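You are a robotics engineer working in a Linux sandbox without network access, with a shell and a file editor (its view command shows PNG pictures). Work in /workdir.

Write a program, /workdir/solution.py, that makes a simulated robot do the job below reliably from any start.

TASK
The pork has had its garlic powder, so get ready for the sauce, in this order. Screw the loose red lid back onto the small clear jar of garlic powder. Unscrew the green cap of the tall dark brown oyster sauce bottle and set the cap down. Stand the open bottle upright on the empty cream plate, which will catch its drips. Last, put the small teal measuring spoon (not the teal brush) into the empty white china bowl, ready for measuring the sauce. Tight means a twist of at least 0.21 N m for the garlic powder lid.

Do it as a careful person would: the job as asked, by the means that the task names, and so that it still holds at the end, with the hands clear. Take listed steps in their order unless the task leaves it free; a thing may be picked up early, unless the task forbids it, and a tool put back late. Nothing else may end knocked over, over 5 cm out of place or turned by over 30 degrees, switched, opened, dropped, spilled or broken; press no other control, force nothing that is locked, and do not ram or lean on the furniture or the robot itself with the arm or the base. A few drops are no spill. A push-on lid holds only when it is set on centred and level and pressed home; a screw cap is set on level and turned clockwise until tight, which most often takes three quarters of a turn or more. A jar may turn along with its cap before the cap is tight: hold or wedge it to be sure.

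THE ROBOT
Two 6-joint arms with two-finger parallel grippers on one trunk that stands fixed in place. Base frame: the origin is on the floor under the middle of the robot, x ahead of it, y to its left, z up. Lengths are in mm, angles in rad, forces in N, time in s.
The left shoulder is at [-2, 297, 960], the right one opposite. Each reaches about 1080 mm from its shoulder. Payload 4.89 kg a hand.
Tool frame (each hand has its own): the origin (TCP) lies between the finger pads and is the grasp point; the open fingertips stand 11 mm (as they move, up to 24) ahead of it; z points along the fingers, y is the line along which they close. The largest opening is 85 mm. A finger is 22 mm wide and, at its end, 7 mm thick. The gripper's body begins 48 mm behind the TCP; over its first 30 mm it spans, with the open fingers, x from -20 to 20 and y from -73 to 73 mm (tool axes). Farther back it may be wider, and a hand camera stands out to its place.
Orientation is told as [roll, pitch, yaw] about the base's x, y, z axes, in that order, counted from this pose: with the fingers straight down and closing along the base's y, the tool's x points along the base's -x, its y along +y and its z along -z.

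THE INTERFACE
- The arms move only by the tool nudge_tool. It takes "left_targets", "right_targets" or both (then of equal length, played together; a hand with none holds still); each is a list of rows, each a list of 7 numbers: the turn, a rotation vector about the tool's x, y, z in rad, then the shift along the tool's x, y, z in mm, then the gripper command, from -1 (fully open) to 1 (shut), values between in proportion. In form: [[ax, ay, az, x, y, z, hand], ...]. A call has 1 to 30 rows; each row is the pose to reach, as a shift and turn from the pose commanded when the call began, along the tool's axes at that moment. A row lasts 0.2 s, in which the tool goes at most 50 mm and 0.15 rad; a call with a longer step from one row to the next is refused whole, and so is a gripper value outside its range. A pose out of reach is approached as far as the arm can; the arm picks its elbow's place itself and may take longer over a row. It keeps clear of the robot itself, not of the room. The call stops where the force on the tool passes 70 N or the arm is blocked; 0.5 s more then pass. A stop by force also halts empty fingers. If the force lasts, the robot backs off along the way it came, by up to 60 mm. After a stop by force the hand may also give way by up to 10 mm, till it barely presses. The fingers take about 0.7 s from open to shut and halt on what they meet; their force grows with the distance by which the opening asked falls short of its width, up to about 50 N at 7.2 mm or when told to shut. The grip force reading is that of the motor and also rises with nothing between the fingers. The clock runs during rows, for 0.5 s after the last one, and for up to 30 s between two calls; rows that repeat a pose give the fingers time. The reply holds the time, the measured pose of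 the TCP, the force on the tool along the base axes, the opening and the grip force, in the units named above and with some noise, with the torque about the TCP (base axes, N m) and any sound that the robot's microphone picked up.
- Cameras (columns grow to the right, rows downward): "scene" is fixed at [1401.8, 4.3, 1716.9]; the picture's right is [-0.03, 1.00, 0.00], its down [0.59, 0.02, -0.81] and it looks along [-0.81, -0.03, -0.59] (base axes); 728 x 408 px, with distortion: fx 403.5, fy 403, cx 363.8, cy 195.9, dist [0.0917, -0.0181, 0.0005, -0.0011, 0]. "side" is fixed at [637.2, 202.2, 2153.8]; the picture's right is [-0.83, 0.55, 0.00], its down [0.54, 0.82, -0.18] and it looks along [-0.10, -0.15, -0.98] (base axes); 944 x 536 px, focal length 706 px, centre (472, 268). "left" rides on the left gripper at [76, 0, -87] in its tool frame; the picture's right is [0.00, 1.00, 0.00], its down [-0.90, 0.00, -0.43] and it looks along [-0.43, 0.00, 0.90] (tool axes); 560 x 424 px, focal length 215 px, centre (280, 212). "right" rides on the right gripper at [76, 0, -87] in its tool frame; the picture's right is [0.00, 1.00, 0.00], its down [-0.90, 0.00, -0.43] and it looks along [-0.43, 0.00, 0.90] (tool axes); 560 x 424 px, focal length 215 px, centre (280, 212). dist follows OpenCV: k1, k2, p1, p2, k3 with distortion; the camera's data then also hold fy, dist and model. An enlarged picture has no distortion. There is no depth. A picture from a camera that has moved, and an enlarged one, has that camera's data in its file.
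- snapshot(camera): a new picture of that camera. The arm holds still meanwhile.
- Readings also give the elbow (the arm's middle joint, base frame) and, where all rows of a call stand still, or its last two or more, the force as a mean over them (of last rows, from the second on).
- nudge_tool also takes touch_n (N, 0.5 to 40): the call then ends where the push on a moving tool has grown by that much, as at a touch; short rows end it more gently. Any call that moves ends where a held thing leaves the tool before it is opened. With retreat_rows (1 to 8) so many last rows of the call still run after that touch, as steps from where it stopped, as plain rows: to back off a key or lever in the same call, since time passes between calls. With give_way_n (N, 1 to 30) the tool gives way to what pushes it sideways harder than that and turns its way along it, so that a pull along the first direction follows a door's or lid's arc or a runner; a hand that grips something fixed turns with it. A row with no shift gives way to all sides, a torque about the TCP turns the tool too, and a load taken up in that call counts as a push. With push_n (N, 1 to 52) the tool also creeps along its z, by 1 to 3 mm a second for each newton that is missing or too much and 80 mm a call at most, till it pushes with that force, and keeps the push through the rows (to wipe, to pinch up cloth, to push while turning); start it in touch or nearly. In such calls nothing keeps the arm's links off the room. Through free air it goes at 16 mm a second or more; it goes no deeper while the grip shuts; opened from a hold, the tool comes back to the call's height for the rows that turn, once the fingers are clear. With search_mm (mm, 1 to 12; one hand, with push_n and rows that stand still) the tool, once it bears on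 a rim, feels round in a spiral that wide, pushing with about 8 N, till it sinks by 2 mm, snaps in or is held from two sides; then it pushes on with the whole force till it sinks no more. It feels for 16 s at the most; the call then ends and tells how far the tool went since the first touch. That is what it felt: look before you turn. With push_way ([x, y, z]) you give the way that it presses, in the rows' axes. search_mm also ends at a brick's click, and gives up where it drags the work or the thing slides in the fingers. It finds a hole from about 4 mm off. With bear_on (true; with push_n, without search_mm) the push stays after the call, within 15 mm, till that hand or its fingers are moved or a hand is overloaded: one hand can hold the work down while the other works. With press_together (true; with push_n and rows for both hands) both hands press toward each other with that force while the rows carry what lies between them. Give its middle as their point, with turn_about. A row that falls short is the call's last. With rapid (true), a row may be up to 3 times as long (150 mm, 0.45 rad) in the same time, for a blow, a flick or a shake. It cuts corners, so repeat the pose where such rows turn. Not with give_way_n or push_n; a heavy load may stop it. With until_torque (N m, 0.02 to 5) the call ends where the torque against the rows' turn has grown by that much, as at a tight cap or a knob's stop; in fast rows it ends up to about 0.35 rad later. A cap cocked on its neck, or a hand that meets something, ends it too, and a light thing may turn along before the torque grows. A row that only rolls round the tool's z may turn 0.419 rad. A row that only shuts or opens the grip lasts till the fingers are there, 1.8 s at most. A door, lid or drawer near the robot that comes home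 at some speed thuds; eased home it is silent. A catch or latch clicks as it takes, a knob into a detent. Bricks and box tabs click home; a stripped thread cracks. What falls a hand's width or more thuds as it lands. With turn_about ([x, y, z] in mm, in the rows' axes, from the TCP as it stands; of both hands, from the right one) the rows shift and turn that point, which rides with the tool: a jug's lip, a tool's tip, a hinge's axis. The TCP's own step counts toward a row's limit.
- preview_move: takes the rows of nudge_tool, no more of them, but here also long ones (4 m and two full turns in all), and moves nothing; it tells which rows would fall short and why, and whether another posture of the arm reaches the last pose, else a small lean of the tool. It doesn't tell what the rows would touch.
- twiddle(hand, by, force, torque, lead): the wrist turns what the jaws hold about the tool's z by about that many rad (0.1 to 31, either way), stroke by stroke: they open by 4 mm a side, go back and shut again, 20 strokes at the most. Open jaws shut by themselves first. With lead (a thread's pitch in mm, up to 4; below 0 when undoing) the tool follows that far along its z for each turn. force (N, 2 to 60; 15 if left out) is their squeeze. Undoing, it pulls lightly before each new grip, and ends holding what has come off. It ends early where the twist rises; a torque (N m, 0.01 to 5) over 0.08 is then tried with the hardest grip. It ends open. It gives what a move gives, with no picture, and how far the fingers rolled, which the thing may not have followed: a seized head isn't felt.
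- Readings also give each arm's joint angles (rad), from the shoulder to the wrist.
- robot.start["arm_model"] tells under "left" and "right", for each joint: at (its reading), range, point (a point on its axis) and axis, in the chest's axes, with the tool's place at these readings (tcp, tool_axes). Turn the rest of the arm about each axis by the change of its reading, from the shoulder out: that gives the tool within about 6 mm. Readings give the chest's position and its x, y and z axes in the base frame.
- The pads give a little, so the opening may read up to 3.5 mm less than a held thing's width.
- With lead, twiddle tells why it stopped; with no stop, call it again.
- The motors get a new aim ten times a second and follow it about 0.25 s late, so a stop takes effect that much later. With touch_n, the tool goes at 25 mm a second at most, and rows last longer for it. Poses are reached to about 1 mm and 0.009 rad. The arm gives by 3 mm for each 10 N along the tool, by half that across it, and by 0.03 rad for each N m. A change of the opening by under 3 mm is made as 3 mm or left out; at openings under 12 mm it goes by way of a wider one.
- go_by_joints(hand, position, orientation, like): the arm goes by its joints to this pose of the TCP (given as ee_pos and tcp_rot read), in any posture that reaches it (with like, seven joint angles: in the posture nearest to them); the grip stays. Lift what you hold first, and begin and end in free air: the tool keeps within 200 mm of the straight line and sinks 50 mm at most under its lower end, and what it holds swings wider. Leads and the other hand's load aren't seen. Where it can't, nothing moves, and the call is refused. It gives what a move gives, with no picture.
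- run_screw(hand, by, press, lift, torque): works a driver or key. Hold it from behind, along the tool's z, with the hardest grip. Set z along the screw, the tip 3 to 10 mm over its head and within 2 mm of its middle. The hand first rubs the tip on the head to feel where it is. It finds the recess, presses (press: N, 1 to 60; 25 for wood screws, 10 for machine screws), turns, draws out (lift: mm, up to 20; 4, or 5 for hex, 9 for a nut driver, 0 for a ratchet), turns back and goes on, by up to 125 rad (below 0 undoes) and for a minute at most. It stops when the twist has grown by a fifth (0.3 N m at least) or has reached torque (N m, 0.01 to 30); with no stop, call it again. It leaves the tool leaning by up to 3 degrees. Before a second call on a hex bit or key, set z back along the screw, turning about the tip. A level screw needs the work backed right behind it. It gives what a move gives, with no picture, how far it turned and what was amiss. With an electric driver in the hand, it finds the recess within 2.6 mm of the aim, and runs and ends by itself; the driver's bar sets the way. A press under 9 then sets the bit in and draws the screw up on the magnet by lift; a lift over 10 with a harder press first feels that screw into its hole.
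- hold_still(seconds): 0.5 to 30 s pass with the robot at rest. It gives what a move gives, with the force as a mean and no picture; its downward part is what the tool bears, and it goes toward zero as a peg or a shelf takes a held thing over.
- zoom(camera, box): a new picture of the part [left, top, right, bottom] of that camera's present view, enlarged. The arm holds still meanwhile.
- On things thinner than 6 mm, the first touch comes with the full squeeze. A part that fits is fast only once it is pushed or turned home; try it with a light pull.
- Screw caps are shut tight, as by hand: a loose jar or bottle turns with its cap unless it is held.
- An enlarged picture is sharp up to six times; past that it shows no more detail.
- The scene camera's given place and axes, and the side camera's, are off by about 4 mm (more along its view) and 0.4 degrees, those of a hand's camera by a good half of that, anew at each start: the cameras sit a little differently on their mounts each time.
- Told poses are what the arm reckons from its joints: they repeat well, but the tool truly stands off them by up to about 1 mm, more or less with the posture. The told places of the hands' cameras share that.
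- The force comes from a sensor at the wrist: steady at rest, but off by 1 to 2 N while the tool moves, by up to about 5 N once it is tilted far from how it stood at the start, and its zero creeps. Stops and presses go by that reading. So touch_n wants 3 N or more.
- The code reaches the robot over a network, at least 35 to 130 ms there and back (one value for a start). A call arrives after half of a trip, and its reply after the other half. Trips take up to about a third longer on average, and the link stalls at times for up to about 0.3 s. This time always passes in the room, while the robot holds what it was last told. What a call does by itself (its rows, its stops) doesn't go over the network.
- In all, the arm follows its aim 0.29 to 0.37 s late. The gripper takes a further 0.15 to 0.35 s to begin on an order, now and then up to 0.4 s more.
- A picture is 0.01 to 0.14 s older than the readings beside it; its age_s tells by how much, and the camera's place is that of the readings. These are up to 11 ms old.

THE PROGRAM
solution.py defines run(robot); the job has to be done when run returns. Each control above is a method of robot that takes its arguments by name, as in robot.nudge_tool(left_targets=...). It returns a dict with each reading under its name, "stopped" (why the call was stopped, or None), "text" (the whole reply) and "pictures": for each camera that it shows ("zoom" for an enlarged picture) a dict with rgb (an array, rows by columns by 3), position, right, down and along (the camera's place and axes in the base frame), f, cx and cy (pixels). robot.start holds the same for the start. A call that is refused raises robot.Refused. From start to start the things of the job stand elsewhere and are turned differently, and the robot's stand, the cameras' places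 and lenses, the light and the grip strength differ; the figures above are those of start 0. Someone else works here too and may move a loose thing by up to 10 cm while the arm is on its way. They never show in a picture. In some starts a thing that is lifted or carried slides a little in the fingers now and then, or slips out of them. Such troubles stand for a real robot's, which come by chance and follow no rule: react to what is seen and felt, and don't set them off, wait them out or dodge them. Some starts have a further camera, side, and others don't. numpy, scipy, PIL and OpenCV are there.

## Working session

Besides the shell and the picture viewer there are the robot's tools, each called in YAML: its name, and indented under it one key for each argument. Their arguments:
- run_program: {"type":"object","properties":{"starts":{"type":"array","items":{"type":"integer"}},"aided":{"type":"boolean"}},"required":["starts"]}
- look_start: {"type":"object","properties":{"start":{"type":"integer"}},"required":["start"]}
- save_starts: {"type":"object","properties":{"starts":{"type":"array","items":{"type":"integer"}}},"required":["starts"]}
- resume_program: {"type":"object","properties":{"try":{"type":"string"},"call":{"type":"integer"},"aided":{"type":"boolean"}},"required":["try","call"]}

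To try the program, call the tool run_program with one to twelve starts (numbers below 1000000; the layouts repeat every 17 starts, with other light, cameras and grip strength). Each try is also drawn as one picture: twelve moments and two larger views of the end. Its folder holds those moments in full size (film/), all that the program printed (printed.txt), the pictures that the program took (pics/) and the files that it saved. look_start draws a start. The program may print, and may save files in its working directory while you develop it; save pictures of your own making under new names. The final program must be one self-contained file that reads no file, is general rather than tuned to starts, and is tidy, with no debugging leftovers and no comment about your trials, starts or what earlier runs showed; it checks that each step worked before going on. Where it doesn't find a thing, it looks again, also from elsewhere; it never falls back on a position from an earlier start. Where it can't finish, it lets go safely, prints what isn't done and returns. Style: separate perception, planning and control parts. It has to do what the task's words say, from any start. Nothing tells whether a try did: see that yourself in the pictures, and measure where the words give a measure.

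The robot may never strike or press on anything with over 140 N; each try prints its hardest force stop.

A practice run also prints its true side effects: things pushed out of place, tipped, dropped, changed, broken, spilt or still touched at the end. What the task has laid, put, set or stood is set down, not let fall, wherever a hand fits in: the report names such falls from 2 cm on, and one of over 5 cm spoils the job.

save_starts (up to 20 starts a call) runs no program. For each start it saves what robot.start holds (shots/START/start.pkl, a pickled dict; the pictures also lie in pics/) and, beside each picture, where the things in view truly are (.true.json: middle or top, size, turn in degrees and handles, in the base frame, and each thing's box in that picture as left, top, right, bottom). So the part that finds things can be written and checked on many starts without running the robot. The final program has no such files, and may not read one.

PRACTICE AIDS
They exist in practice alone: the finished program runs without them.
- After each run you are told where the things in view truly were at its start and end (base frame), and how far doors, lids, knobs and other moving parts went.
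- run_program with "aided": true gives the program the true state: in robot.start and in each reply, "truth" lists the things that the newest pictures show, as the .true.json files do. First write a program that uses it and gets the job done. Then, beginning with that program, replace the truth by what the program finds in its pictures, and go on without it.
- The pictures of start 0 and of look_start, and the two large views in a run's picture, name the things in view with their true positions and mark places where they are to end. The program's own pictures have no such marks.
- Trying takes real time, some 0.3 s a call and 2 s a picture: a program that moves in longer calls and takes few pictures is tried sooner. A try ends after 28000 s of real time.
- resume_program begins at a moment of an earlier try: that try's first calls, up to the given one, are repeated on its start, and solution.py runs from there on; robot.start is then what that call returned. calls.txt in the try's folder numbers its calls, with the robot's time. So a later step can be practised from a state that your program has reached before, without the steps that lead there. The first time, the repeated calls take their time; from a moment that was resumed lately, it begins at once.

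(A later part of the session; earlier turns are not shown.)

run_program:
  starts: [17,18,19,20,21,22,23,24,25]
  aided: true

```text
start 17: the program ran to its end; ended at 29 s after 29 calls; force stops 0; side effects: none; picture: runs/012_start17/film.png
truly, at the start (base frame, mm): garlic powder jar middle [485.0, -65.0, 970.0], turned 105.0 degrees; oyster sauce bottle middle [469.0, 41.0, 1061.0], turned -1.0 degrees; flowered plate middle [750.0, 230.0, 926.0], turned 90.0 degrees; teal measuring spoon middle [854.0, -283.0, 917.0], turned 1.0 degrees; white bowl middle [825.0, 10.0, 957.0], turned 90.0 degrees; oyster sauce cap middle [469.0, 41.0, 1204.0], turned -1.0 degrees
truly, at the end (base frame, mm): garlic powder jar middle [485.0, -65.0, 970.0], turned 105.0 degrees; oyster sauce bottle middle [469.0, 41.0, 1061.0], turned -1.0 degrees; flowered plate middle [750.0, 230.0, 926.0], turned 90.0 degrees; teal measuring spoon middle [854.0, -283.0, 917.0], turned 1.0 degrees; white bowl middle [825.0, 10.0, 957.0], turned 90.0 degrees; teal pastry brush middle [909.0, -462.0, 976.0], turned -161.0 degrees; brush cup middle [925.0, -455.0, 952.0], turned 90.0 degrees; frosted glass bowl middle [624.0, -330.0, 992.0], turned 90.0 degrees; egg roll wrapper middle [1040.0, -309.0, 919.0], its own corners [[1123.0, -407.0, 917.0], [1139.0, -230.0, 919.0], [961.0, -214.0, 918.0], [945.0, -391.0, 918.0]], 100% lying open; egg roll wrapper middle [1041.0, -306.0, 916.0], its own corners [[1135.0, -393.0, 916.0], [1129.0, -215.0, 915.0], [951.0, -220.0, 916.0], [957.0, -398.0, 916.0]], 100% lying open; egg roll wrapper middle [1042.0, -312.0, 917.0], its own corners [[1128.0, -406.0, 916.0], [1138.0, -229.0, 916.0], [960.0, -218.0, 917.0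], [950.0, -396.0, 916.0]], 100% lying open; egg roll wrapper middle [1045.0, -307.0, 918.0], its own corners [[1142.0, -390.0, 918.0], [1130.0, -213.0, 918.0], [952.0, -224.0, 918.0], [964.0, -402.0, 918.0]], 100% lying open; egg roll middle [1030.0, -113.0, 932.0], turned 177.0 degrees; oyster sauce cap middle [469.0, 41.0, 1204.0], turned -1.0 degrees; egg roll middle [1030.0, -68.0, 932.0], turned -180.0 degrees; cutting board middle [566.0, -322.0, 922.0], turned 98.0 degrees

start 18: the program ran to its end; ended at 29 s after 28 calls; force stops 0; side effects: none; picture: runs/012_start18/film.png
truly, at the start (base frame, mm): garlic powder jar middle [435.0, -115.0, 970.0], turned 105.0 degrees; oyster sauce bottle middle [432.0, 15.0, 1061.0], turned 94.0 degrees; flowered plate middle [700.0, 180.0, 926.0], turned 90.0 degrees; teal measuring spoon middle [788.0, -177.0, 917.0], turned 3.0 degrees; white bowl middle [775.0, -40.0, 957.0], turned 90.0 degrees; oyster sauce cap middle [432.0, 15.0, 1204.0], turned 94.0 degrees
truly, at the end (base frame, mm): garlic powder jar middle [435.0, -115.0, 970.0], turned 105.0 degrees; oyster sauce bottle middle [432.0, 15.0, 1061.0], turned 94.0 degrees; flowered plate middle [700.0, 180.0, 926.0], turned 90.0 degrees; teal measuring spoon middle [788.0, -177.0, 917.0], turned 3.0 degrees; white bowl middle [775.0, -40.0, 957.0], turned 90.0 degrees; egg roll middle [980.0, -163.0, 932.0], turned 177.0 degrees; egg roll middle [980.0, -118.0, 932.0], turned -180.0 degrees; garlic powder lid middle [610.0, -60.0, 922.0], turned 90.0 degrees; egg roll middle [980.0, -73.0, 932.0], turned -177.0 degrees; steel tray middle [980.0, -70.0, 923.0], turned 90.0 degrees; egg roll middle [980.0, -28.0, 932.0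], turned -174.0 degrees; frosted glass bowl middle [574.0, -380.0, 992.0], turned 90.0 degrees; egg roll wrapper middle [991.0, -359.0, 919.0], its own corners [[1073.0, -457.0, 917.0], [1089.0, -280.0, 919.0], [911.0, -263.0, 918.0], [896.0, -441.0, 918.0]], 100% lying open; egg roll wrapper middle [991.0, -355.0, 916.0], its own corners [[1085.0, -443.0, 916.0], [1079.0, -264.0, 915.0], [901.0, -270.0, 916.0], [907.0, -448.0, 916.0]], 100% lying open; egg roll wrapper middle [995.0, -356.0, 918.0], its own corners [[1092.0, -439.0, 918.0], [1080.0, -262.0, 918.0], [902.0, -274.0, 918.0], [914.0, -452.0, 918.0]], 100% lying open; egg roll wrapper middle [993.0, -361.0, 917.0], its own corners [[1079.0, -456.0, 916.0], [1088.0, -278.0, 916.0], [910.0, -268.0, 917.0], [900.0, -446.0, 916.0]], 100% lying open

start 19: the program ran to its end; ended at 29 s after 29 calls; force stops 0; side effects: none; picture: runs/012_start19/film.png
truly, at the start (base frame, mm): garlic powder jar middle [517.0, -116.0, 970.0], turned -84.0 degrees; oyster sauce bottle middle [544.0, -17.0, 1061.0], turned 101.0 degrees; flowered plate middle [750.0, 130.0, 926.0], turned 90.0 degrees; teal measuring spoon middle [857.0, -357.0, 917.0], turned -96.0 degrees; white bowl middle [825.0, -90.0, 957.0], turned 90.0 degrees; oyster sauce cap middle [544.0, -17.0, 1204.0], turned 101.0 degrees
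truly, at the end (base frame, mm): garlic powder jar middle [517.0, -116.0, 970.0], turned -84.0 degrees; oyster sauce bottle middle [544.0, -17.0, 1061.0], turned 101.0 degrees; flowered plate middle [750.0, 130.0, 926.0], turned 90.0 degrees; teal measuring spoon middle [857.0, -357.0, 917.0], turned -96.0 degrees; white bowl middle [825.0, -90.0, 957.0], turned 90.0 degrees; teal pastry brush middle [909.0, -561.0, 976.0], turned -161.0 degrees; brush cup middle [925.0, -555.0, 952.0], turned 90.0 degrees; egg roll wrapper middle [1041.0, -409.0, 919.0], its own corners [[1123.0, -507.0, 917.0], [1139.0, -330.0, 919.0], [961.0, -313.0, 918.0], [946.0, -491.0, 918.0]], 100% lying open; frosted glass bowl middle [624.0, -430.0, 992.0], turned 90.0 degrees; egg roll wrapper middle [1041.0, -405.0, 916.0], its own corners [[1135.0, -493.0, 916.0], [1129.0, -314.0, 915.0], [951.0, -320.0, 916.0], [957.0, -498.0, 916.0]], 100% lying open; egg roll wrapper middle [1043.0, -411.0, 917.0], its own corners [[1129.0, -506.0, 916.0], [1138.0, -328.0, 916.0], [960.0, -318.0, 917.0], [950.0, -496.0, 916.0]], 100% lying open; egg roll wrapper middle [1045.0, -406.0, 918.0], its own corners [[1142.0, -489.0, 918.0], [1130.0, -312.0, 918.0], [952.0, -324.0, 918.0], [964.0, -502.0, 918.0]], 100% lying open; egg roll middle [1030.0, -213.0, 932.0], turned 177.0 degrees; egg roll middle [1030.0, -168.0, 932.0], turned -180.0 degrees; carrot piece middle [676.0, -585.0, 937.0], turned 110.0 degrees; carrot piece middle [703.0, -599.0, 933.0], turned -170.0 degrees

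start 20: the program ran to its end; ended at 28 s after 28 calls; force stops 0; side effects: none; picture: runs/012_start20/film.png
truly, at the start (base frame, mm): garlic powder jar middle [496.0, -72.0, 970.0], turned -167.0 degrees; oyster sauce bottle middle [541.0, 46.0, 1061.0], turned 25.0 degrees; flowered plate middle [750.0, 180.0, 926.0], turned 90.0 degrees; teal measuring spoon middle [875.0, -309.0, 917.0], turned -115.0 degrees; white bowl middle [825.0, -40.0, 957.0], turned 90.0 degrees; oyster sauce cap middle [541.0, 46.0, 1204.0], turned 25.0 degrees
truly, at the end (base frame, mm): garlic powder jar middle [496.0, -72.0, 970.0], turned -167.0 degrees; oyster sauce bottle middle [541.0, 46.0, 1061.0], turned 25.0 degrees; flowered plate middle [750.0, 180.0, 926.0], turned 90.0 degrees; teal measuring spoon middle [875.0, -309.0, 917.0], turned -115.0 degrees; white bowl middle [825.0, -40.0, 957.0], turned 90.0 degrees; teal pastry brush middle [909.0, -512.0, 976.0], turned -161.0 degrees; egg roll wrapper middle [1040.0, -359.0, 919.0], its own corners [[1123.0, -457.0, 917.0], [1139.0, -280.0, 919.0], [961.0, -264.0, 918.0], [945.0, -441.0, 918.0]], 100% lying open; egg roll wrapper middle [1041.0, -356.0, 916.0], its own corners [[1135.0, -443.0, 916.0], [1129.0, -265.0, 915.0], [951.0, -270.0, 916.0], [957.0, -448.0, 916.0]], 100% lying open; egg roll wrapper middle [1042.0, -362.0, 917.0], its own corners [[1128.0, -456.0, 916.0], [1138.0, -279.0, 916.0], [960.0, -268.0, 917.0], [950.0, -446.0, 916.0]], 100% lying open; egg roll wrapper middle [1045.0, -357.0, 918.0], its own corners [[1142.0, -440.0, 918.0], [1130.0, -263.0, 918.0], [952.0, -274.0, 918.0], [964.0, -452.0, 918.0]], 100% lying open; brush cup middle [925.0, -505.0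, 952.0], turned 90.0 degrees; egg roll middle [1030.0, -163.0, 932.0], turned 177.0 degrees; frosted glass bowl middle [624.0, -380.0, 992.0], turned 90.0 degrees; egg roll middle [1030.0, -118.0, 932.0], turned -180.0 degrees; egg roll middle [1030.0, -73.0, 932.0], turned -177.0 degrees; oyster sauce cap middle [541.0, 46.0, 1204.0], turned 25.0 degrees

start 21: the program ran to its end; ended at 29 s after 28 calls; force stops 0; side effects: none; picture: runs/012_start21/film.png
truly, at the start (base frame, mm): garlic powder jar middle [441.0, -76.0, 970.0], turned 75.0 degrees; oyster sauce bottle middle [467.0, 47.0, 1061.0], turned 155.0 degrees; flowered plate middle [700.0, 180.0, 926.0], turned 90.0 degrees; teal measuring spoon middle [817.0, -381.0, 917.0], turned -84.0 degrees; white bowl middle [775.0, -40.0, 957.0], turned 90.0 degrees; oyster sauce cap middle [467.0, 47.0, 1204.0], turned 155.0 degrees
truly, at the end (base frame, mm): garlic powder jar middle [441.0, -76.0, 970.0], turned 75.0 degrees; oyster sauce bottle middle [467.0, 47.0, 1061.0], turned 155.0 degrees; flowered plate middle [700.0, 180.0, 926.0], turned 90.0 degrees; teal measuring spoon middle [817.0, -381.0, 917.0], turned -84.0 degrees; white bowl middle [775.0, -40.0, 957.0], turned 90.0 degrees; teal pastry brush middle [859.0, -511.0, 976.0], turned -161.0 degrees; brush cup middle [875.0, -505.0, 952.0], turned 90.0 degrees; egg roll wrapper middle [991.0, -359.0, 919.0], its own corners [[1073.0, -457.0, 917.0], [1089.0, -280.0, 919.0], [911.0, -263.0, 918.0], [896.0, -441.0, 918.0]], 100% lying open; egg roll wrapper middle [993.0, -361.0, 917.0], its own corners [[1079.0, -456.0, 916.0], [1088.0, -278.0, 916.0], [910.0, -268.0, 917.0], [900.0, -446.0, 916.0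]], 100% lying open; egg roll wrapper middle [991.0, -355.0, 916.0], its own corners [[1085.0, -443.0, 916.0], [1079.0, -264.0, 915.0], [901.0, -270.0, 916.0], [907.0, -448.0, 916.0]], 100% lying open; egg roll wrapper middle [995.0, -356.0, 918.0], its own corners [[1092.0, -439.0, 918.0], [1080.0, -262.0, 918.0], [902.0, -274.0, 918.0], [914.0, -452.0, 918.0]], 100% lying open; frosted glass bowl middle [574.0, -380.0, 992.0], turned 90.0 degrees; carrot piece middle [653.0, -549.0, 933.0], turned -170.0 degrees; carrot piece middle [626.0, -535.0, 937.0], turned 110.0 degrees; oyster sauce cap middle [467.0, 47.0, 1204.0], turned 155.0 degrees; cornstarch lid middle [1003.0, -645.0, 1062.0], turned 90.0 degrees

start 22: the program ran to its end; ended at 28 s after 28 calls; force stops 0; side effects: none; picture: runs/012_start22/film.png
truly, at the start (base frame, mm): garlic powder jar middle [487.0, -66.0, 970.0], turned 12.0 degrees; oyster sauce bottle middle [490.0, 51.0, 1061.0], turned -148.0 degrees; flowered plate middle [700.0, 180.0, 926.0], turned 90.0 degrees; teal measuring spoon middle [785.0, -318.0, 917.0], turned 142.0 degrees; white bowl middle [775.0, -40.0, 957.0], turned 90.0 degrees; oyster sauce cap middle [490.0, 51.0, 1204.0], turned -148.0 degrees
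truly, at the end (base frame, mm): garlic powder jar middle [487.0, -66.0, 970.0], turned 12.0 degrees; oyster sauce bottle middle [490.0, 51.0, 1061.0], turned -148.0 degrees; flowered plate middle [700.0, 180.0, 926.0], turned 90.0 degrees; teal measuring spoon middle [785.0, -318.0, 917.0], turned 142.0 degrees; white bowl middle [775.0, -40.0, 957.0], turned 90.0 degrees; teal pastry brush middle [859.0, -512.0, 976.0], turned -161.0 degrees; frosted glass bowl middle [574.0, -380.0, 992.0], turned 90.0 degrees; brush cup middle [875.0, -505.0, 952.0], turned 90.0 degrees; egg roll wrapper middle [990.0, -359.0, 919.0], its own corners [[1073.0, -457.0, 917.0], [1089.0, -280.0, 919.0], [911.0, -264.0, 918.0], [895.0, -441.0, 918.0]], 100% lying open; egg roll wrapper middle [991.0, -356.0, 916.0], its own corners [[1085.0, -443.0, 916.0], [1079.0, -265.0, 915.0], [901.0, -270.0, 916.0], [907.0, -448.0, 916.0]], 100% lying open; egg roll wrapper middle [992.0, -362.0, 917.0], its own corners [[1078.0, -456.0, 916.0], [1088.0, -279.0, 916.0], [910.0, -268.0, 917.0], [900.0, -446.0, 916.0]], 100% lying open; egg roll wrapper middle [995.0, -357.0, 918.0], its own corners [[1092.0, -440.0, 918.0], [1080.0, -263.0, 918.0], [902.0, -274.0, 918.0], [914.0, -452.0, 918.0]], 100% lying open; egg roll middle [980.0, -163.0, 932.0], turned 177.0 degrees; oyster sauce cap middle [490.0, 51.0, 1204.0], turned -148.0 degrees; carrot piece middle [626.0, -536.0, 937.0], turned 110.0 degrees; egg roll middle [980.0, -118.0, 932.0], turned -180.0 degrees

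start 23: the program ran to its end; ended at 34 s after 29 calls; force stops 0; side effects: none; picture: runs/012_start23/film.png
truly, at the start (base frame, mm): garlic powder jar middle [456.0, 60.0, 970.0], turned -146.0 degrees; oyster sauce bottle middle [570.0, 90.0, 1061.0], turned 90.0 degrees; flowered plate middle [750.0, 230.0, 926.0], turned 90.0 degrees; teal measuring spoon middle [809.0, -294.0, 917.0], turned -93.0 degrees; white bowl middle [825.0, 10.0, 957.0], turned 90.0 degrees; oyster sauce cap middle [570.0, 90.0, 1204.0], turned 90.0 degrees
truly, at the end (base frame, mm): garlic powder jar middle [456.0, 60.0, 970.0], turned -146.0 degrees; oyster sauce bottle middle [570.0, 90.0, 1061.0], turned 90.0 degrees; flowered plate middle [750.0, 230.0, 926.0], turned 90.0 degrees; teal measuring spoon middle [809.0, -294.0, 917.0], turned -93.0 degrees; white bowl middle [825.0, 10.0, 957.0], turned 90.0 degrees; frosted glass bowl middle [624.0, -330.0, 992.0], turned 90.0 degrees; teal pastry brush middle [909.0, -461.0, 976.0], turned -161.0 degrees; brush cup middle [925.0, -455.0, 952.0], turned 90.0 degrees; carrot piece middle [676.0, -485.0, 937.0], turned 110.0 degrees; egg roll wrapper middle [1041.0, -309.0, 919.0], its own corners [[1123.0, -407.0, 917.0], [1139.0, -230.0, 919.0], [961.0, -213.0, 918.0], [946.0, -391.0, 918.0]], 100% lying open; egg roll wrapper middle [1041.0, -305.0, 916.0], its own corners [[1135.0, -393.0, 916.0], [1129.0, -214.0, 915.0], [951.0, -220.0, 916.0], [957.0, -398.0, 916.0]], 100% lying open; egg roll wrapper middle [1043.0, -311.0, 917.0], its own corners [[1129.0, -406.0, 916.0], [1138.0, -228.0, 916.0], [960.0, -218.0, 917.0], [950.0, -396.0, 916.0]], 100% lying open; egg roll wrapper middle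 [1045.0, -306.0, 918.0], its own corners [[1142.0, -389.0, 918.0], [1130.0, -212.0, 918.0], [952.0, -224.0, 918.0], [964.0, -402.0, 918.0]], 100% lying open; cutting board middle [566.0, -322.0, 922.0], turned 99.0 degrees; oyster sauce cap middle [570.0, 90.0, 1204.0], turned 90.0 degrees; egg roll middle [1030.0, -113.0, 932.0], turned 177.0 degrees

start 24: the program ran to its end; ended at 31 s after 28 calls; force stops 0; side effects: none; picture: runs/012_start24/film.png
truly, at the start (base frame, mm): garlic powder jar middle [494.0, -41.0, 970.0], turned -134.0 degrees; oyster sauce bottle middle [618.0, 68.0, 1061.0], turned 139.0 degrees; flowered plate middle [800.0, 180.0, 926.0], turned 90.0 degrees; teal measuring spoon middle [925.0, -284.0, 917.0], turned 96.0 degrees; white bowl middle [875.0, -40.0, 957.0], turned 90.0 degrees; oyster sauce cap middle [618.0, 68.0, 1204.0], turned 139.0 degrees
truly, at the end (base frame, mm): garlic powder jar middle [494.0, -41.0, 970.0], turned -134.0 degrees; oyster sauce bottle middle [618.0, 68.0, 1061.0], turned 139.0 degrees; flowered plate middle [800.0, 180.0, 926.0], turned 90.0 degrees; teal measuring spoon middle [925.0, -284.0, 917.0], turned 96.0 degrees; white bowl middle [875.0, -40.0, 957.0], turned 90.0 degrees; egg roll wrapper middle [1090.0, -359.0, 919.0], its own corners [[1173.0, -457.0, 917.0], [1189.0, -280.0, 919.0], [1011.0, -264.0, 918.0], [995.0, -441.0, 918.0]], 100% lying open; egg roll wrapper middle [1091.0, -356.0, 916.0], its own corners [[1185.0, -443.0, 916.0], [1179.0, -265.0, 915.0], [1001.0, -270.0, 916.0], [1007.0, -448.0, 916.0]], 100% lying open; egg roll middle [1080.0, -163.0, 932.0], turned 177.0 degrees; egg roll wrapper middle [1095.0, -357.0, 918.0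], its own corners [[1192.0, -440.0, 918.0], [1180.0, -263.0, 918.0], [1002.0, -274.0, 918.0], [1014.0, -452.0, 918.0]], 100% lying open; teal pastry brush middle [959.0, -512.0, 976.0], turned -161.0 degrees; egg roll wrapper middle [1092.0, -362.0, 917.0], its own corners [[1178.0, -456.0, 916.0], [1188.0, -279.0, 916.0], [1010.0, -268.0, 917.0], [1000.0, -446.0, 916.0]], 100% lying open; brush cup middle [975.0, -505.0, 952.0], turned 90.0 degrees; egg roll middle [1080.0, -118.0, 932.0], turned -180.0 degrees; frosted glass bowl middle [674.0, -380.0, 992.0], turned 90.0 degrees; egg roll middle [1080.0, -73.0, 932.0], turned -177.0 degrees; steel tray middle [1080.0, -70.0, 923.0], turned 90.0 degrees

start 25: the program ran to its end; ended at 29 s after 28 calls; force stops 0; side effects: none; picture: runs/012_start25/film.png
truly, at the start (base frame, mm): garlic powder jar middle [540.0, -65.0, 970.0], turned 131.0 degrees; oyster sauce bottle middle [496.0, 53.0, 1061.0], turned 82.0 degrees; flowered plate middle [750.0, 180.0, 926.0], turned 90.0 degrees; teal measuring spoon middle [809.0, -388.0, 917.0], turned -105.0 degrees; white bowl middle [825.0, -40.0, 957.0], turned 90.0 degrees; oyster sauce cap middle [496.0, 53.0, 1204.0], turned 82.0 degrees
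truly, at the end (base frame, mm): garlic powder jar middle [540.0, -65.0, 970.0], turned 131.0 degrees; oyster sauce bottle middle [496.0, 53.0, 1061.0], turned 82.0 degrees; flowered plate middle [750.0, 180.0, 926.0], turned 90.0 degrees; teal measuring spoon middle [809.0, -388.0, 917.0], turned -105.0 degrees; white bowl middle [825.0, -40.0, 957.0], turned 90.0 degrees; teal pastry brush middle [909.0, -511.0, 976.0], turned -161.0 degrees; frosted glass bowl middle [624.0, -380.0, 992.0], turned 90.0 degrees; brush cup middle [925.0, -505.0, 952.0], turned 90.0 degrees; carrot piece middle [703.0, -549.0, 933.0], turned -170.0 degrees; egg roll wrapper middle [1041.0, -359.0, 919.0], its own corners [[1123.0, -457.0, 917.0], [1139.0, -280.0, 919.0], [961.0, -263.0, 918.0], [946.0, -441.0, 918.0]], 100% lying open; egg roll wrapper middle [1043.0, -361.0, 917.0], its own corners [[1129.0, -456.0, 916.0], [1138.0, -278.0, 916.0], [960.0, -268.0, 917.0], [950.0, -446.0, 916.0]], 100% lying open; egg roll wrapper middle [1041.0, -355.0, 916.0], its own corners [[1135.0, -443.0, 916.0], [1129.0, -264.0, 915.0], [951.0, -270.0, 916.0], [957.0, -448.0, 916.0]], 100% lying open; egg roll wrapper middle [1045.0, -356.0, 918.0], its own corners [[1142.0, -439.0, 918.0], [1130.0, -262.0, 918.0], [952.0, -274.0, 918.0], [964.0, -452.0, 918.0]], 100% lying open; cutting board middle [566.0, -372.0, 922.0], turned 99.0 degrees; oyster sauce cap middle [496.0, 53.0, 1204.0], turned 82.0 degrees; big fluted bowl middle [789.0, -697.0, 968.0], turned 90.0 degrees
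```

```bash
cd /workdir; ls dev dev/parts runs; cat dev/parts/a_head.py
```

```text
dev:
build.py
collect.py
data.py
e1.py
e2.py
e3.py
e4.py
e5.py
e6.py
hooks.py
kin.py
lib0.py
mont.py
p.sh
parts

dev/parts:
a_head.py
c_plan.py
d_ctl.py

runs:
002_start0
003_start0
004_start0
005_start0
006_start0
007_start0
008_start0
009_start0
010_start6
010_start7
011_start6
011_start7
012_start17
012_start18
012_start19
012_start20
012_start21
012_start22
012_start23
012_start24
012_start25
"""Close the garlic powder, open the oyster sauce, stand it on the plate, put the spoon in the bowl.

Lengths are in mm, angles in rad, forces in N, all in the robot's base frame.
A tool pose is [x, y, z, lean_x, lean_y, yaw]: from "fingers straight down" the tool is spun by
yaw about the vertical and then leant by the level rotation vector (lean_x, lean_y).

Parts: the things' shapes, geometry, perception, planning, control, and the steps of the job.
"""
import itertools

import cv2
import numpy as np
from scipy import ndimage, optimize
from scipy.spatial.transform import Rotation

# ======================================================================================
# The things' shapes
# ======================================================================================

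COUNTER = 914.0
LID_RADIUS, LID_HEIGHT = 32.0, 16.0
JAR_HEIGHT = 112.0
CAP_RADIUS, CAP_HEIGHT = 20.5, 14.0
BOTTLE_RADIUS, BOTTLE_HEIGHT = 42.0, 297.0
PLATE_RADIUS, PLATE_HEIGHT, PLATE_FLOOR = 100.0, 24.0, 5.0
BOWL_RADIUS, BOWL_HEIGHT = 81.0, 87.0
PORK_BOWL_RADIUS, PORK_BOWL_HEIGHT = 168.0, 141.0
SPOON_LENGTH, SPOON_HEAD_RADIUS = 130.0, 15.5

# What the arms keep clear of: stacks of cylinders (foot and top above the counter, radius).
SOLIDS = {
    "bottle": [(0, 135, 42), (135, 165, 39), (165, 195, 36), (195, 230, 32), (230, 265, 27), (265, 298, 22)],
    "jar": [(0, 100, 39), (100, 118, 33)],
    "bowl": [(0, 30, 62), (30, 55, 75), (55, 88, 83)],
    "plate": [(0, 25, 101)],
    "pork bowl": [(0, 55, 115), (55, 85, 138), (85, 112, 156), (112, 142, 170)],
    "brush": [(0, 135, 55)],
}


# ======================================================================================
# Geometry
# ======================================================================================

FINGERS_DOWN = np.diag([-1.0, 1.0, -1.0])


def unit(vector):
    vector = np.asarray(vector, float)
    return vector / np.maximum(np.linalg.norm(vector, axis=-1, keepdims=True), 1e-9)


def heading(angle):
    return np.stack([np.cos(angle), np.sin(angle)], axis=-1)


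def bearing(vector):
    return float(np.arctan2(vector[1], vector[0]))


def distance(a, b):
    return float(np.hypot(a[0] - b[0], a[1] - b[1]))


def wrapped(angle):
    return (angle + np.pi) % (2 * np.pi) - np.pi


def make_pose(xy, z, yaw=0.0, lean=(0.0, 0.0)):
    return np.array([xy[0], xy[1], z, lean[0], lean[1], yaw], float)


def lean_toward(direction, angle):
    """The lean that swings the fingertips toward a level direction."""
    return angle * np.array([direction[1], -direction[0]])


def shifted(pose, shift):
    return pose + np.r_[shift, 0.0, 0.0, 0.0]


def raised(pose, rise):
    return shifted(pose, (0.0, 0.0, rise))


def spun(pose, turn):
    return pose + np.array([0.0, 0.0, 0.0, 0.0, 0.0, turn])


def tool_axes(poses):
    """The tool's axes (as columns) for one pose or an array of poses."""
    poses = np.asarray(poses, float)
    lean = Rotation.from_rotvec(poses[..., 3:6] * (1.0, 1.0, 0.0))
    spin = Rotation.from_rotvec(poses[..., 3:6] * (0.0, 0.0, 1.0))
    return (lean * spin).as_matrix() @ FINGERS_DOWN


def pose_from_axes(position, axes, near_yaw):
    swing = np.cross([0.0, 0.0, -1.0], axes[:, 2])
    lean = unit(swing) * np.arctan2(np.linalg.norm(swing), -axes[2, 2])
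    spin = Rotation.from_rotvec(-lean).as_matrix() @ axes @ FINGERS_DOWN
    yaw = near_yaw + wrapped(np.arctan2(spin[1, 0], spin[0, 0]) - near_yaw)
    return np.r_[position, lean[:2], yaw]


def poses_between(start, goal, step, turn_step):
    """Evenly spaced poses after start, up to and including goal."""
    change = goal - start
    count = max(1.0, np.linalg.norm(change[:3]) / step,
                (np.linalg.norm(change[3:5]) + abs(change[5])) / turn_step)
    count = int(np.ceil(count))
    return start + np.outer(np.arange(1, count + 1) / count, change)


def fingertip_reach(opening):
    """How far the fingertips stand ahead of the TCP at an opening."""
    return float(np.interp(opening, [0, 20, 41, 64, 76, 85], [24, 23.5, 21.5, 17.5, 14, 11]))
```

```bash
cd /workdir; cat dev/parts/c_plan.py; cat dev/parts/d_ctl.py
```

```text
# ======================================================================================
# Planning
# ======================================================================================

def hand_spheres(opening):
    """The gripper and its camera as spheres (x, y, z, radius) in the tool frame."""
    half, tip = opening / 2, fingertip_reach(opening)
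    knuckle = 49 + opening / 8
    spheres = [(76, 0, -87, 24), (50, 0, -100, 17), (-38, 0, -88, 22), (-38, 0, -58, 17), (0, 0, -68, 27)]
    spheres += [(0, 0, z, 41) for z in range(-92, -300, -20)]
    for side in (-1, 1):
        spheres += [(x, side * (half + 4), tip - back, 6) for x in (-6, 6) for back in (6, 16)]
        spheres += [(0, side * (half + 9), tip - 30, 13), (0, side * (half + 13), tip - 48, 16),
                    (0, side * knuckle, -58, 18), (0, side * (knuckle - 16), -72, 21)]
    return np.array(spheres, float)


def disc_spheres(radius, height, ahead):
    """A lid or cap between the fingers, its middle so far ahead of the TCP."""
    ring = (radius - height / 2) * heading(np.arange(12) * np.pi / 6)
    return np.c_[ring, np.full(12, ahead), np.full(12, height / 2 + 1)]


class ArmModel:
    """Where an arm's links lie for given tool poses, elbow up and wrist as at the start."""

    LINK_RADIUS = 44.0
    ROLL_LIMIT = 2.9

    def __init__(self, model, chest):
        points = np.array(model["point"], float) + chest
        normal, wrist_axis = np.array(model["axis"][1]), np.array(model["axis"][5])

        def span(a, b):
            return np.linalg.norm(np.cross(points[b] - points[a], normal))

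        self.base = points[0]
        self.upper, self.fore = span(1, 3), span(3, 4)
        self.fore_offset = (points[4] - self.base) @ normal
        self.wrist_offset = (points[5] - self.base) @ normal
        self.wrist_length = abs((points[6] - points[5]) @ wrist_axis)
        self.tool_length = (np.array(model["tcp"]) + chest - points[5]) @ np.array(model["tool_axes"][2])

    def azimuth(self, wrist):
        out = wrist[..., :2] - self.base[:2]
        sine = self.wrist_offset / np.maximum(np.linalg.norm(out, axis=-1), 150.0)
        return np.arctan2(out[..., 1], out[..., 0]) - np.arcsin(sine)

    def links(self, poses, axes):
        """Points along wrist and forearm for each pose, and whether the pose is within reach."""
        along = axes[:, :, 2]
        wrist3 = poses[:, :3] - self.tool_length * along
        azimuth = self.azimuth(wrist3)
        forward = np.c_[heading(azimuth), np.zeros(len(poses))]
        normal = np.c_[heading(azimuth + np.pi / 2), np.zeros(len(poses))]
        across = np.cross(along, normal)
        wrist2 = wrist3 - self.wrist_length * unit(across)
        wrist1 = wrist2 + (self.fore_offset - self.wrist_offset) * normal
        out, up = np.sum((wrist1 - self.base) * forward, axis=1), wrist1[:, 2] - self.base[2]
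        span = np.hypot(out, up)
        cosine = (self.upper ** 2 + span ** 2 - self.fore ** 2) / (2 * self.upper * span)
        rise = (np.arctan2(up, out) + np.arccos(np.clip(cosine, -1, 1)))[:, None]
        elbow = (self.base + self.fore_offset * normal
                 + self.upper * (np.cos(rise) * forward + np.sin(rise) * (0.0, 0.0, 1.0)))
        points = [wrist3 + (wrist2 - wrist3) * share for share in np.arange(0.25, 1.3, 0.25)]
        points += [wrist2 + (wrist1 - wrist2) * share for share in np.arange(0.2, 1.3, 0.2)]
        points += [wrist1 + (elbow - wrist1) * share for share in np.arange(0.1, 0.8, 0.1)]
        reachable = ((span < self.upper + self.fore - 9) & (span > 230) & (out > 60)
                     & (np.linalg.norm(across, axis=1) > 0.3)
                     & (np.abs(poses[:, 5] - azimuth) < self.ROLL_LIMIT))
        return np.stack(points, axis=1), reachable


class Planner:
    """Chooses poses and routes for one arm that keep it clear of the things on the counter."""

    UNREACHABLE = -1000.0
    ROOMY = 15.0

    def __init__(self, model, chest, places):
        self.arm = ArmModel(model, chest)
        self.places = places

    def room(self, centres, radii, ignore=()):
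        """The distance of each sphere from the nearest known solid."""
        room = np.full(centres.shape[:-1], np.inf)
        height = centres[..., 2] - COUNTER
        for name, stack in SOLIDS.items():
            place = self.places.get(name)
            if place is None or name in ignore:
                continue
            out = np.hypot(centres[..., 0] - place[0], centres[..., 1] - place[1])
            for foot, top, radius in stack:
                beside, beyond = out - radius, np.maximum(foot - height, height - top)
                outside = np.hypot(np.maximum(beside, 0), np.maximum(beyond, 0))
                room = np.minimum(room, outside + np.minimum(np.maximum(beside, beyond), 0))
        return room - radii

    def clearance(self, poses, opening, load=None, ignore=()):
        """The least room round hand, load and arm at each pose."""
        poses = np.atleast_2d(poses)
        axes = tool_axes(poses)
        spheres = hand_spheres(opening) if load is None else np.r_[hand_spheres(opening), load]
        centres = poses[:, None, :3] + np.einsum("nij,kj->nki", axes, spheres[:, :3])
        links, reachable = self.arm.links(poses, axes)
        room = np.minimum(self.room(centres, spheres[:, 3], ignore).min(axis=1),
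                          self.room(links, self.arm.LINK_RADIUS).min(axis=1))
        room = np.minimum(room, links[:, :, 2].min(axis=1) - self.arm.LINK_RADIUS - COUNTER - 30)
        return np.where(reachable, room, self.UNREACHABLE)

    def path_clearance(self, waypoints, opening, load=None, ignore=()):
        legs = [poses_between(a, b, 12.0, 0.12) for a, b in zip(waypoints, waypoints[1:])]
        return float(self.clearance(np.concatenate(legs), opening, load, ignore).min())

    def best(self, options, opening, load=None, ignore=(), enough=ROOMY):
        """Of (cost, waypoints) options the cheapest with enough room, else the roomiest."""
        roomiest = (self.UNREACHABLE, None)
        for _, waypoints in sorted(options, key=lambda option: option[0]):
            if self.clearance(np.array(waypoints[1:]), opening, load, ignore).min() <= roomiest[0]:
                continue
            room = self.path_clearance(waypoints, opening, load, ignore)
            if room >= enough:
                return waypoints
            if room > roomiest[0]:
                roomiest = (room, waypoints)
        return roomiest[1] if roomiest[0] > 0 else None

    def route(self, start, goal, opening, load=None, ignore=()):
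        """Waypoints after start that lead to goal, as low and as short as there is room for."""
        ends = self.clearance([start, goal], opening, load, ignore)
        if ends[1] == self.UNREACHABLE:
            return None
        enough = min([self.ROOMY] + [room - 1.0 for room in ends if room > self.UNREACHABLE])
        options = [(0.0, [start, goal])] if abs(goal[2] - start[2]) < 60 or load is None else []
        level = max(start[2], goal[2])
        detours = [np.zeros(2)] + [reach * heading(angle) for reach in (50, 110, 190)
                                   for angle in np.arange(8) * np.pi / 4]
        for rise in (0, 40, 100, 180, 260):
            first, last = raised(start, level + rise - start[2]), raised(goal, level + rise - goal[2])
            for detour, share in itertools.product(detours, (0.5, 0.0, 1.0)):
                via = first + share * (last - first)
                via[:2] = (first[:2] + last[:2]) / 2 + detour
                cost = 1 + 2.5 * rise + np.linalg.norm(detour) + 60 * abs(share - 0.5)
                options.append((cost, [start, first, via, last, goal]))
                if load is None:
                    via = np.r_[via[:2], (start[2] + goal[2]) / 2 + rise, via[3:]]
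                    options.append((cost + 30, [start, via, goal]))
        waypoints = self.best(options, opening, load, ignore, enough)
        return None if waypoints is None else waypoints[1:]

    def yaws(self, xy):
        """Spins of a downward tool that the wrist allows over a place."""
        middle = float(self.arm.azimuth(np.asarray(xy, float)))
        return middle + np.arange(-2.8, 2.81, 0.1)

    def descent(self, xy, top, bottom, opening, near_yaw, load=None, ignore=(), enough=25.0):
        """The upper and lower pose of a straight way down over a place."""
        options = [(abs(yaw - near_yaw), [make_pose(xy, top, yaw), make_pose(xy, bottom, yaw)])
                   for yaw in self.yaws(xy)]
        return self.best(options, opening, load, ignore, enough)

    def viewpoint(self, xy, heights, ahead, opening, near_yaw, load=None):
        """A downward pose with a place so far from the TCP on the camera's side."""
        options = []
        for rank, z in enumerate(heights):
            for yaw in self.yaws(xy)[::2]:
                pose = make_pose(xy + ahead * heading(yaw), z, yaw)
                options.append((abs(yaw - near_yaw) + 2.0 * rank, [pose, pose]))
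        found = self.best(options, opening, load, enough=22.0)
        return None if found is None else found[0]

    def outlook(self, xy, z):
        """A pose that looks out over a place from the arm's side, leaning if it lies far off."""
        azimuth = float(self.arm.azimuth(np.asarray(xy, float)))
        options = []
        for rise, lean, back in itertools.product((0, 60, 130), (0.2, 0.4, 0.6), (0, 50, 110)):
            pose = make_pose(xy - back * heading(azimuth), z + rise, azimuth, lean_toward(heading(azimuth), lean))
            options.append((rise + 150 * lean + back, [pose, pose]))
        found = self.best(options, 85, enough=25.0)
        return None if found is None else found[0]

    def half_turn(self, xy, heights, near_yaw):
        """Two poses over a place, half a turn apart, with room for the turn between them."""
        options = [(abs(yaw - near_yaw) + 3.0 * rank, [make_pose(xy, z, yaw + turn), make_pose(xy, z, yaw)])
                   for rank, z in enumerate(heights) for yaw in self.yaws(xy)[::2] for turn in (-2.9, 2.9)]
        options = [option for option in options if self.clearance(option[1][0], 85)[0] > 0]
        return self.best(options, 85, enough=20.0)

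    def stroke(self, xy, z, opening, longest, ignore):
        """The widest range of spins (low, high) with room for the hand over a lid."""
        yaws = self.yaws(xy)
        room = self.clearance([make_pose(xy, z, yaw) for yaw in yaws], opening, ignore=ignore)
        for margin, least in ((14.0, 1.2), (9.0, 0.7), (5.0, 0.4), (1.0, 0.2)):
            labels, count = ndimage.label(room >= margin)
            runs = [yaws[labels == label] for label in range(1, count + 1)]
            widest = max(runs, key=len, default=[0.0])
            if widest[-1] - widest[0] >= least:
                middle, half = (widest[0] + widest[-1]) / 2, min(longest, widest[-1] - widest[0]) / 2
                return middle - half, middle + half
        return None


# ======================================================================================
# Control
# ======================================================================================

class Setback(Exception):
    """A step did not work; it may be tried again."""


class Hand:
    """Moves one arm and keeps track of the pose that it was last told."""

    def __init__(self, link, side, planner):
        self.link, self.side, self.plan = link, side, planner
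        self.opening = self.gap
        self.load = None
        self.told = np.zeros(6)
        self.told = self.pose

    def reading(self, name):
        return self.link.readings[f"{self.side}_{name}"]

    @property
    def pose(self):
        axes = Rotation.from_euler("xyz", self.reading("tcp_rot")).as_matrix() @ FINGERS_DOWN
        return pose_from_axes(np.array(self.reading("ee_pos"), float), axes, self.told[5])

    @property
    def gap(self):
        return float(self.reading("finger_gap"))

    @property
    def force(self):
        return np.array(self.reading("ft_force"), float)

    @property
    def torque(self):
        return np.array(self.reading("ft_torque"), float)

    def rows(self, poses):
        axes = tool_axes(self.told)
        turns = Rotation.from_matrix(axes.T @ tool_axes(poses)).as_rotvec()
        shifts = (poses[:, :3] - self.told[:3]) @ axes
        grip = np.clip(1 - 2 * self.opening / 85, -1, 1)
        return np.c_[turns, shifts, np.full(len(poses), grip)].tolist()

    def play(self, poses, **options):
        """Run through poses; returns why the arm stopped early, or None."""
        poses = np.atleast_2d(poses)
        while len(poses):
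            turned = np.linalg.norm(poses[:, 3:] - self.told[3:], axis=1)
            count = max(1, min(30, int(np.argmax(np.r_[turned, np.inf] > 2.8))))
            part, poses = poses[:count], poses[count:]
            reply = self.link.call("nudge_tool", **{f"{self.side}_targets": self.rows(part)}, **options)
            self.told = part[-1].copy()
            if reply["stopped"]:
                self.told = self.pose
                return reply["stopped"]
        return None

    def go(self, goal, step=40.0, turn_step=0.14, **options):
        return self.play(poses_between(self.told, goal, step, turn_step), **options)

    def feel(self, goal, force=4.0, step=4.0):
        """Go toward a pose; returns whether the hand touched something on the way."""
        return self.go(goal, step, touch_n=force) is not None

    def settle(self, goal, within=0.6, tries=3):
        """Go to a pose in free air and take out what the readings show to be left over."""
        self.go(goal)
        for _ in range(tries):
            error = goal - self.pose
            level = np.linalg.norm(error[3:]) < 0.011
            if np.linalg.norm(error[:3]) <= within and level:
                break
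            if level:
                error[3:] = 0.0
            self.go(self.told + error)
            self.told = goal.copy()

    def travel(self, goal, step=40.0, ignore=()):
        """Go to a pose by a route that is clear of the known things."""
        if goal is None:
            raise Setback(f"no pose with room for the {self.side} hand")
        route = self.plan.route(self.told, goal, self.gap, self.load, ignore)
        if route is None:
            raise Setback(f"no clear way for the {self.side} hand")
        legs = [poses_between(a, b, step, 0.14) for a, b in zip([self.told] + route, route)
                if np.abs(b - a).max() > 1e-6]
        stopped = self.play(np.concatenate(legs)) if legs else None
        if stopped or np.linalg.norm(self.pose[:3] - goal[:3]) > 15:
            self.told = self.pose
            raise Setback(f"the {self.side} hand did not get to its pose: {stopped}")

    def grip(self, opening):
        """Set the fingers' opening; 0 squeezes whatever is between them."""
        self.opening = opening
        self.play(self.told)

    def hold(self, rows=4, **options):
        """Stand still, so that force and torque are read as means."""
        return self.play(np.tile(self.told, (rows, 1)), **options)


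class Link:
    """The robot's controls, with the newest readings kept."""

    def __init__(self, robot):
        self.robot = robot
        self.readings = robot.start

    def call(self, control, **arguments):
        try:
            reply = getattr(self.robot, control)(**arguments)
        except self.robot.Refused as refusal:
            raise Setback(f"{control} was refused: {refusal}") from refusal
        if "left_ee_pos" in reply:
            self.readings = reply
        return reply
```

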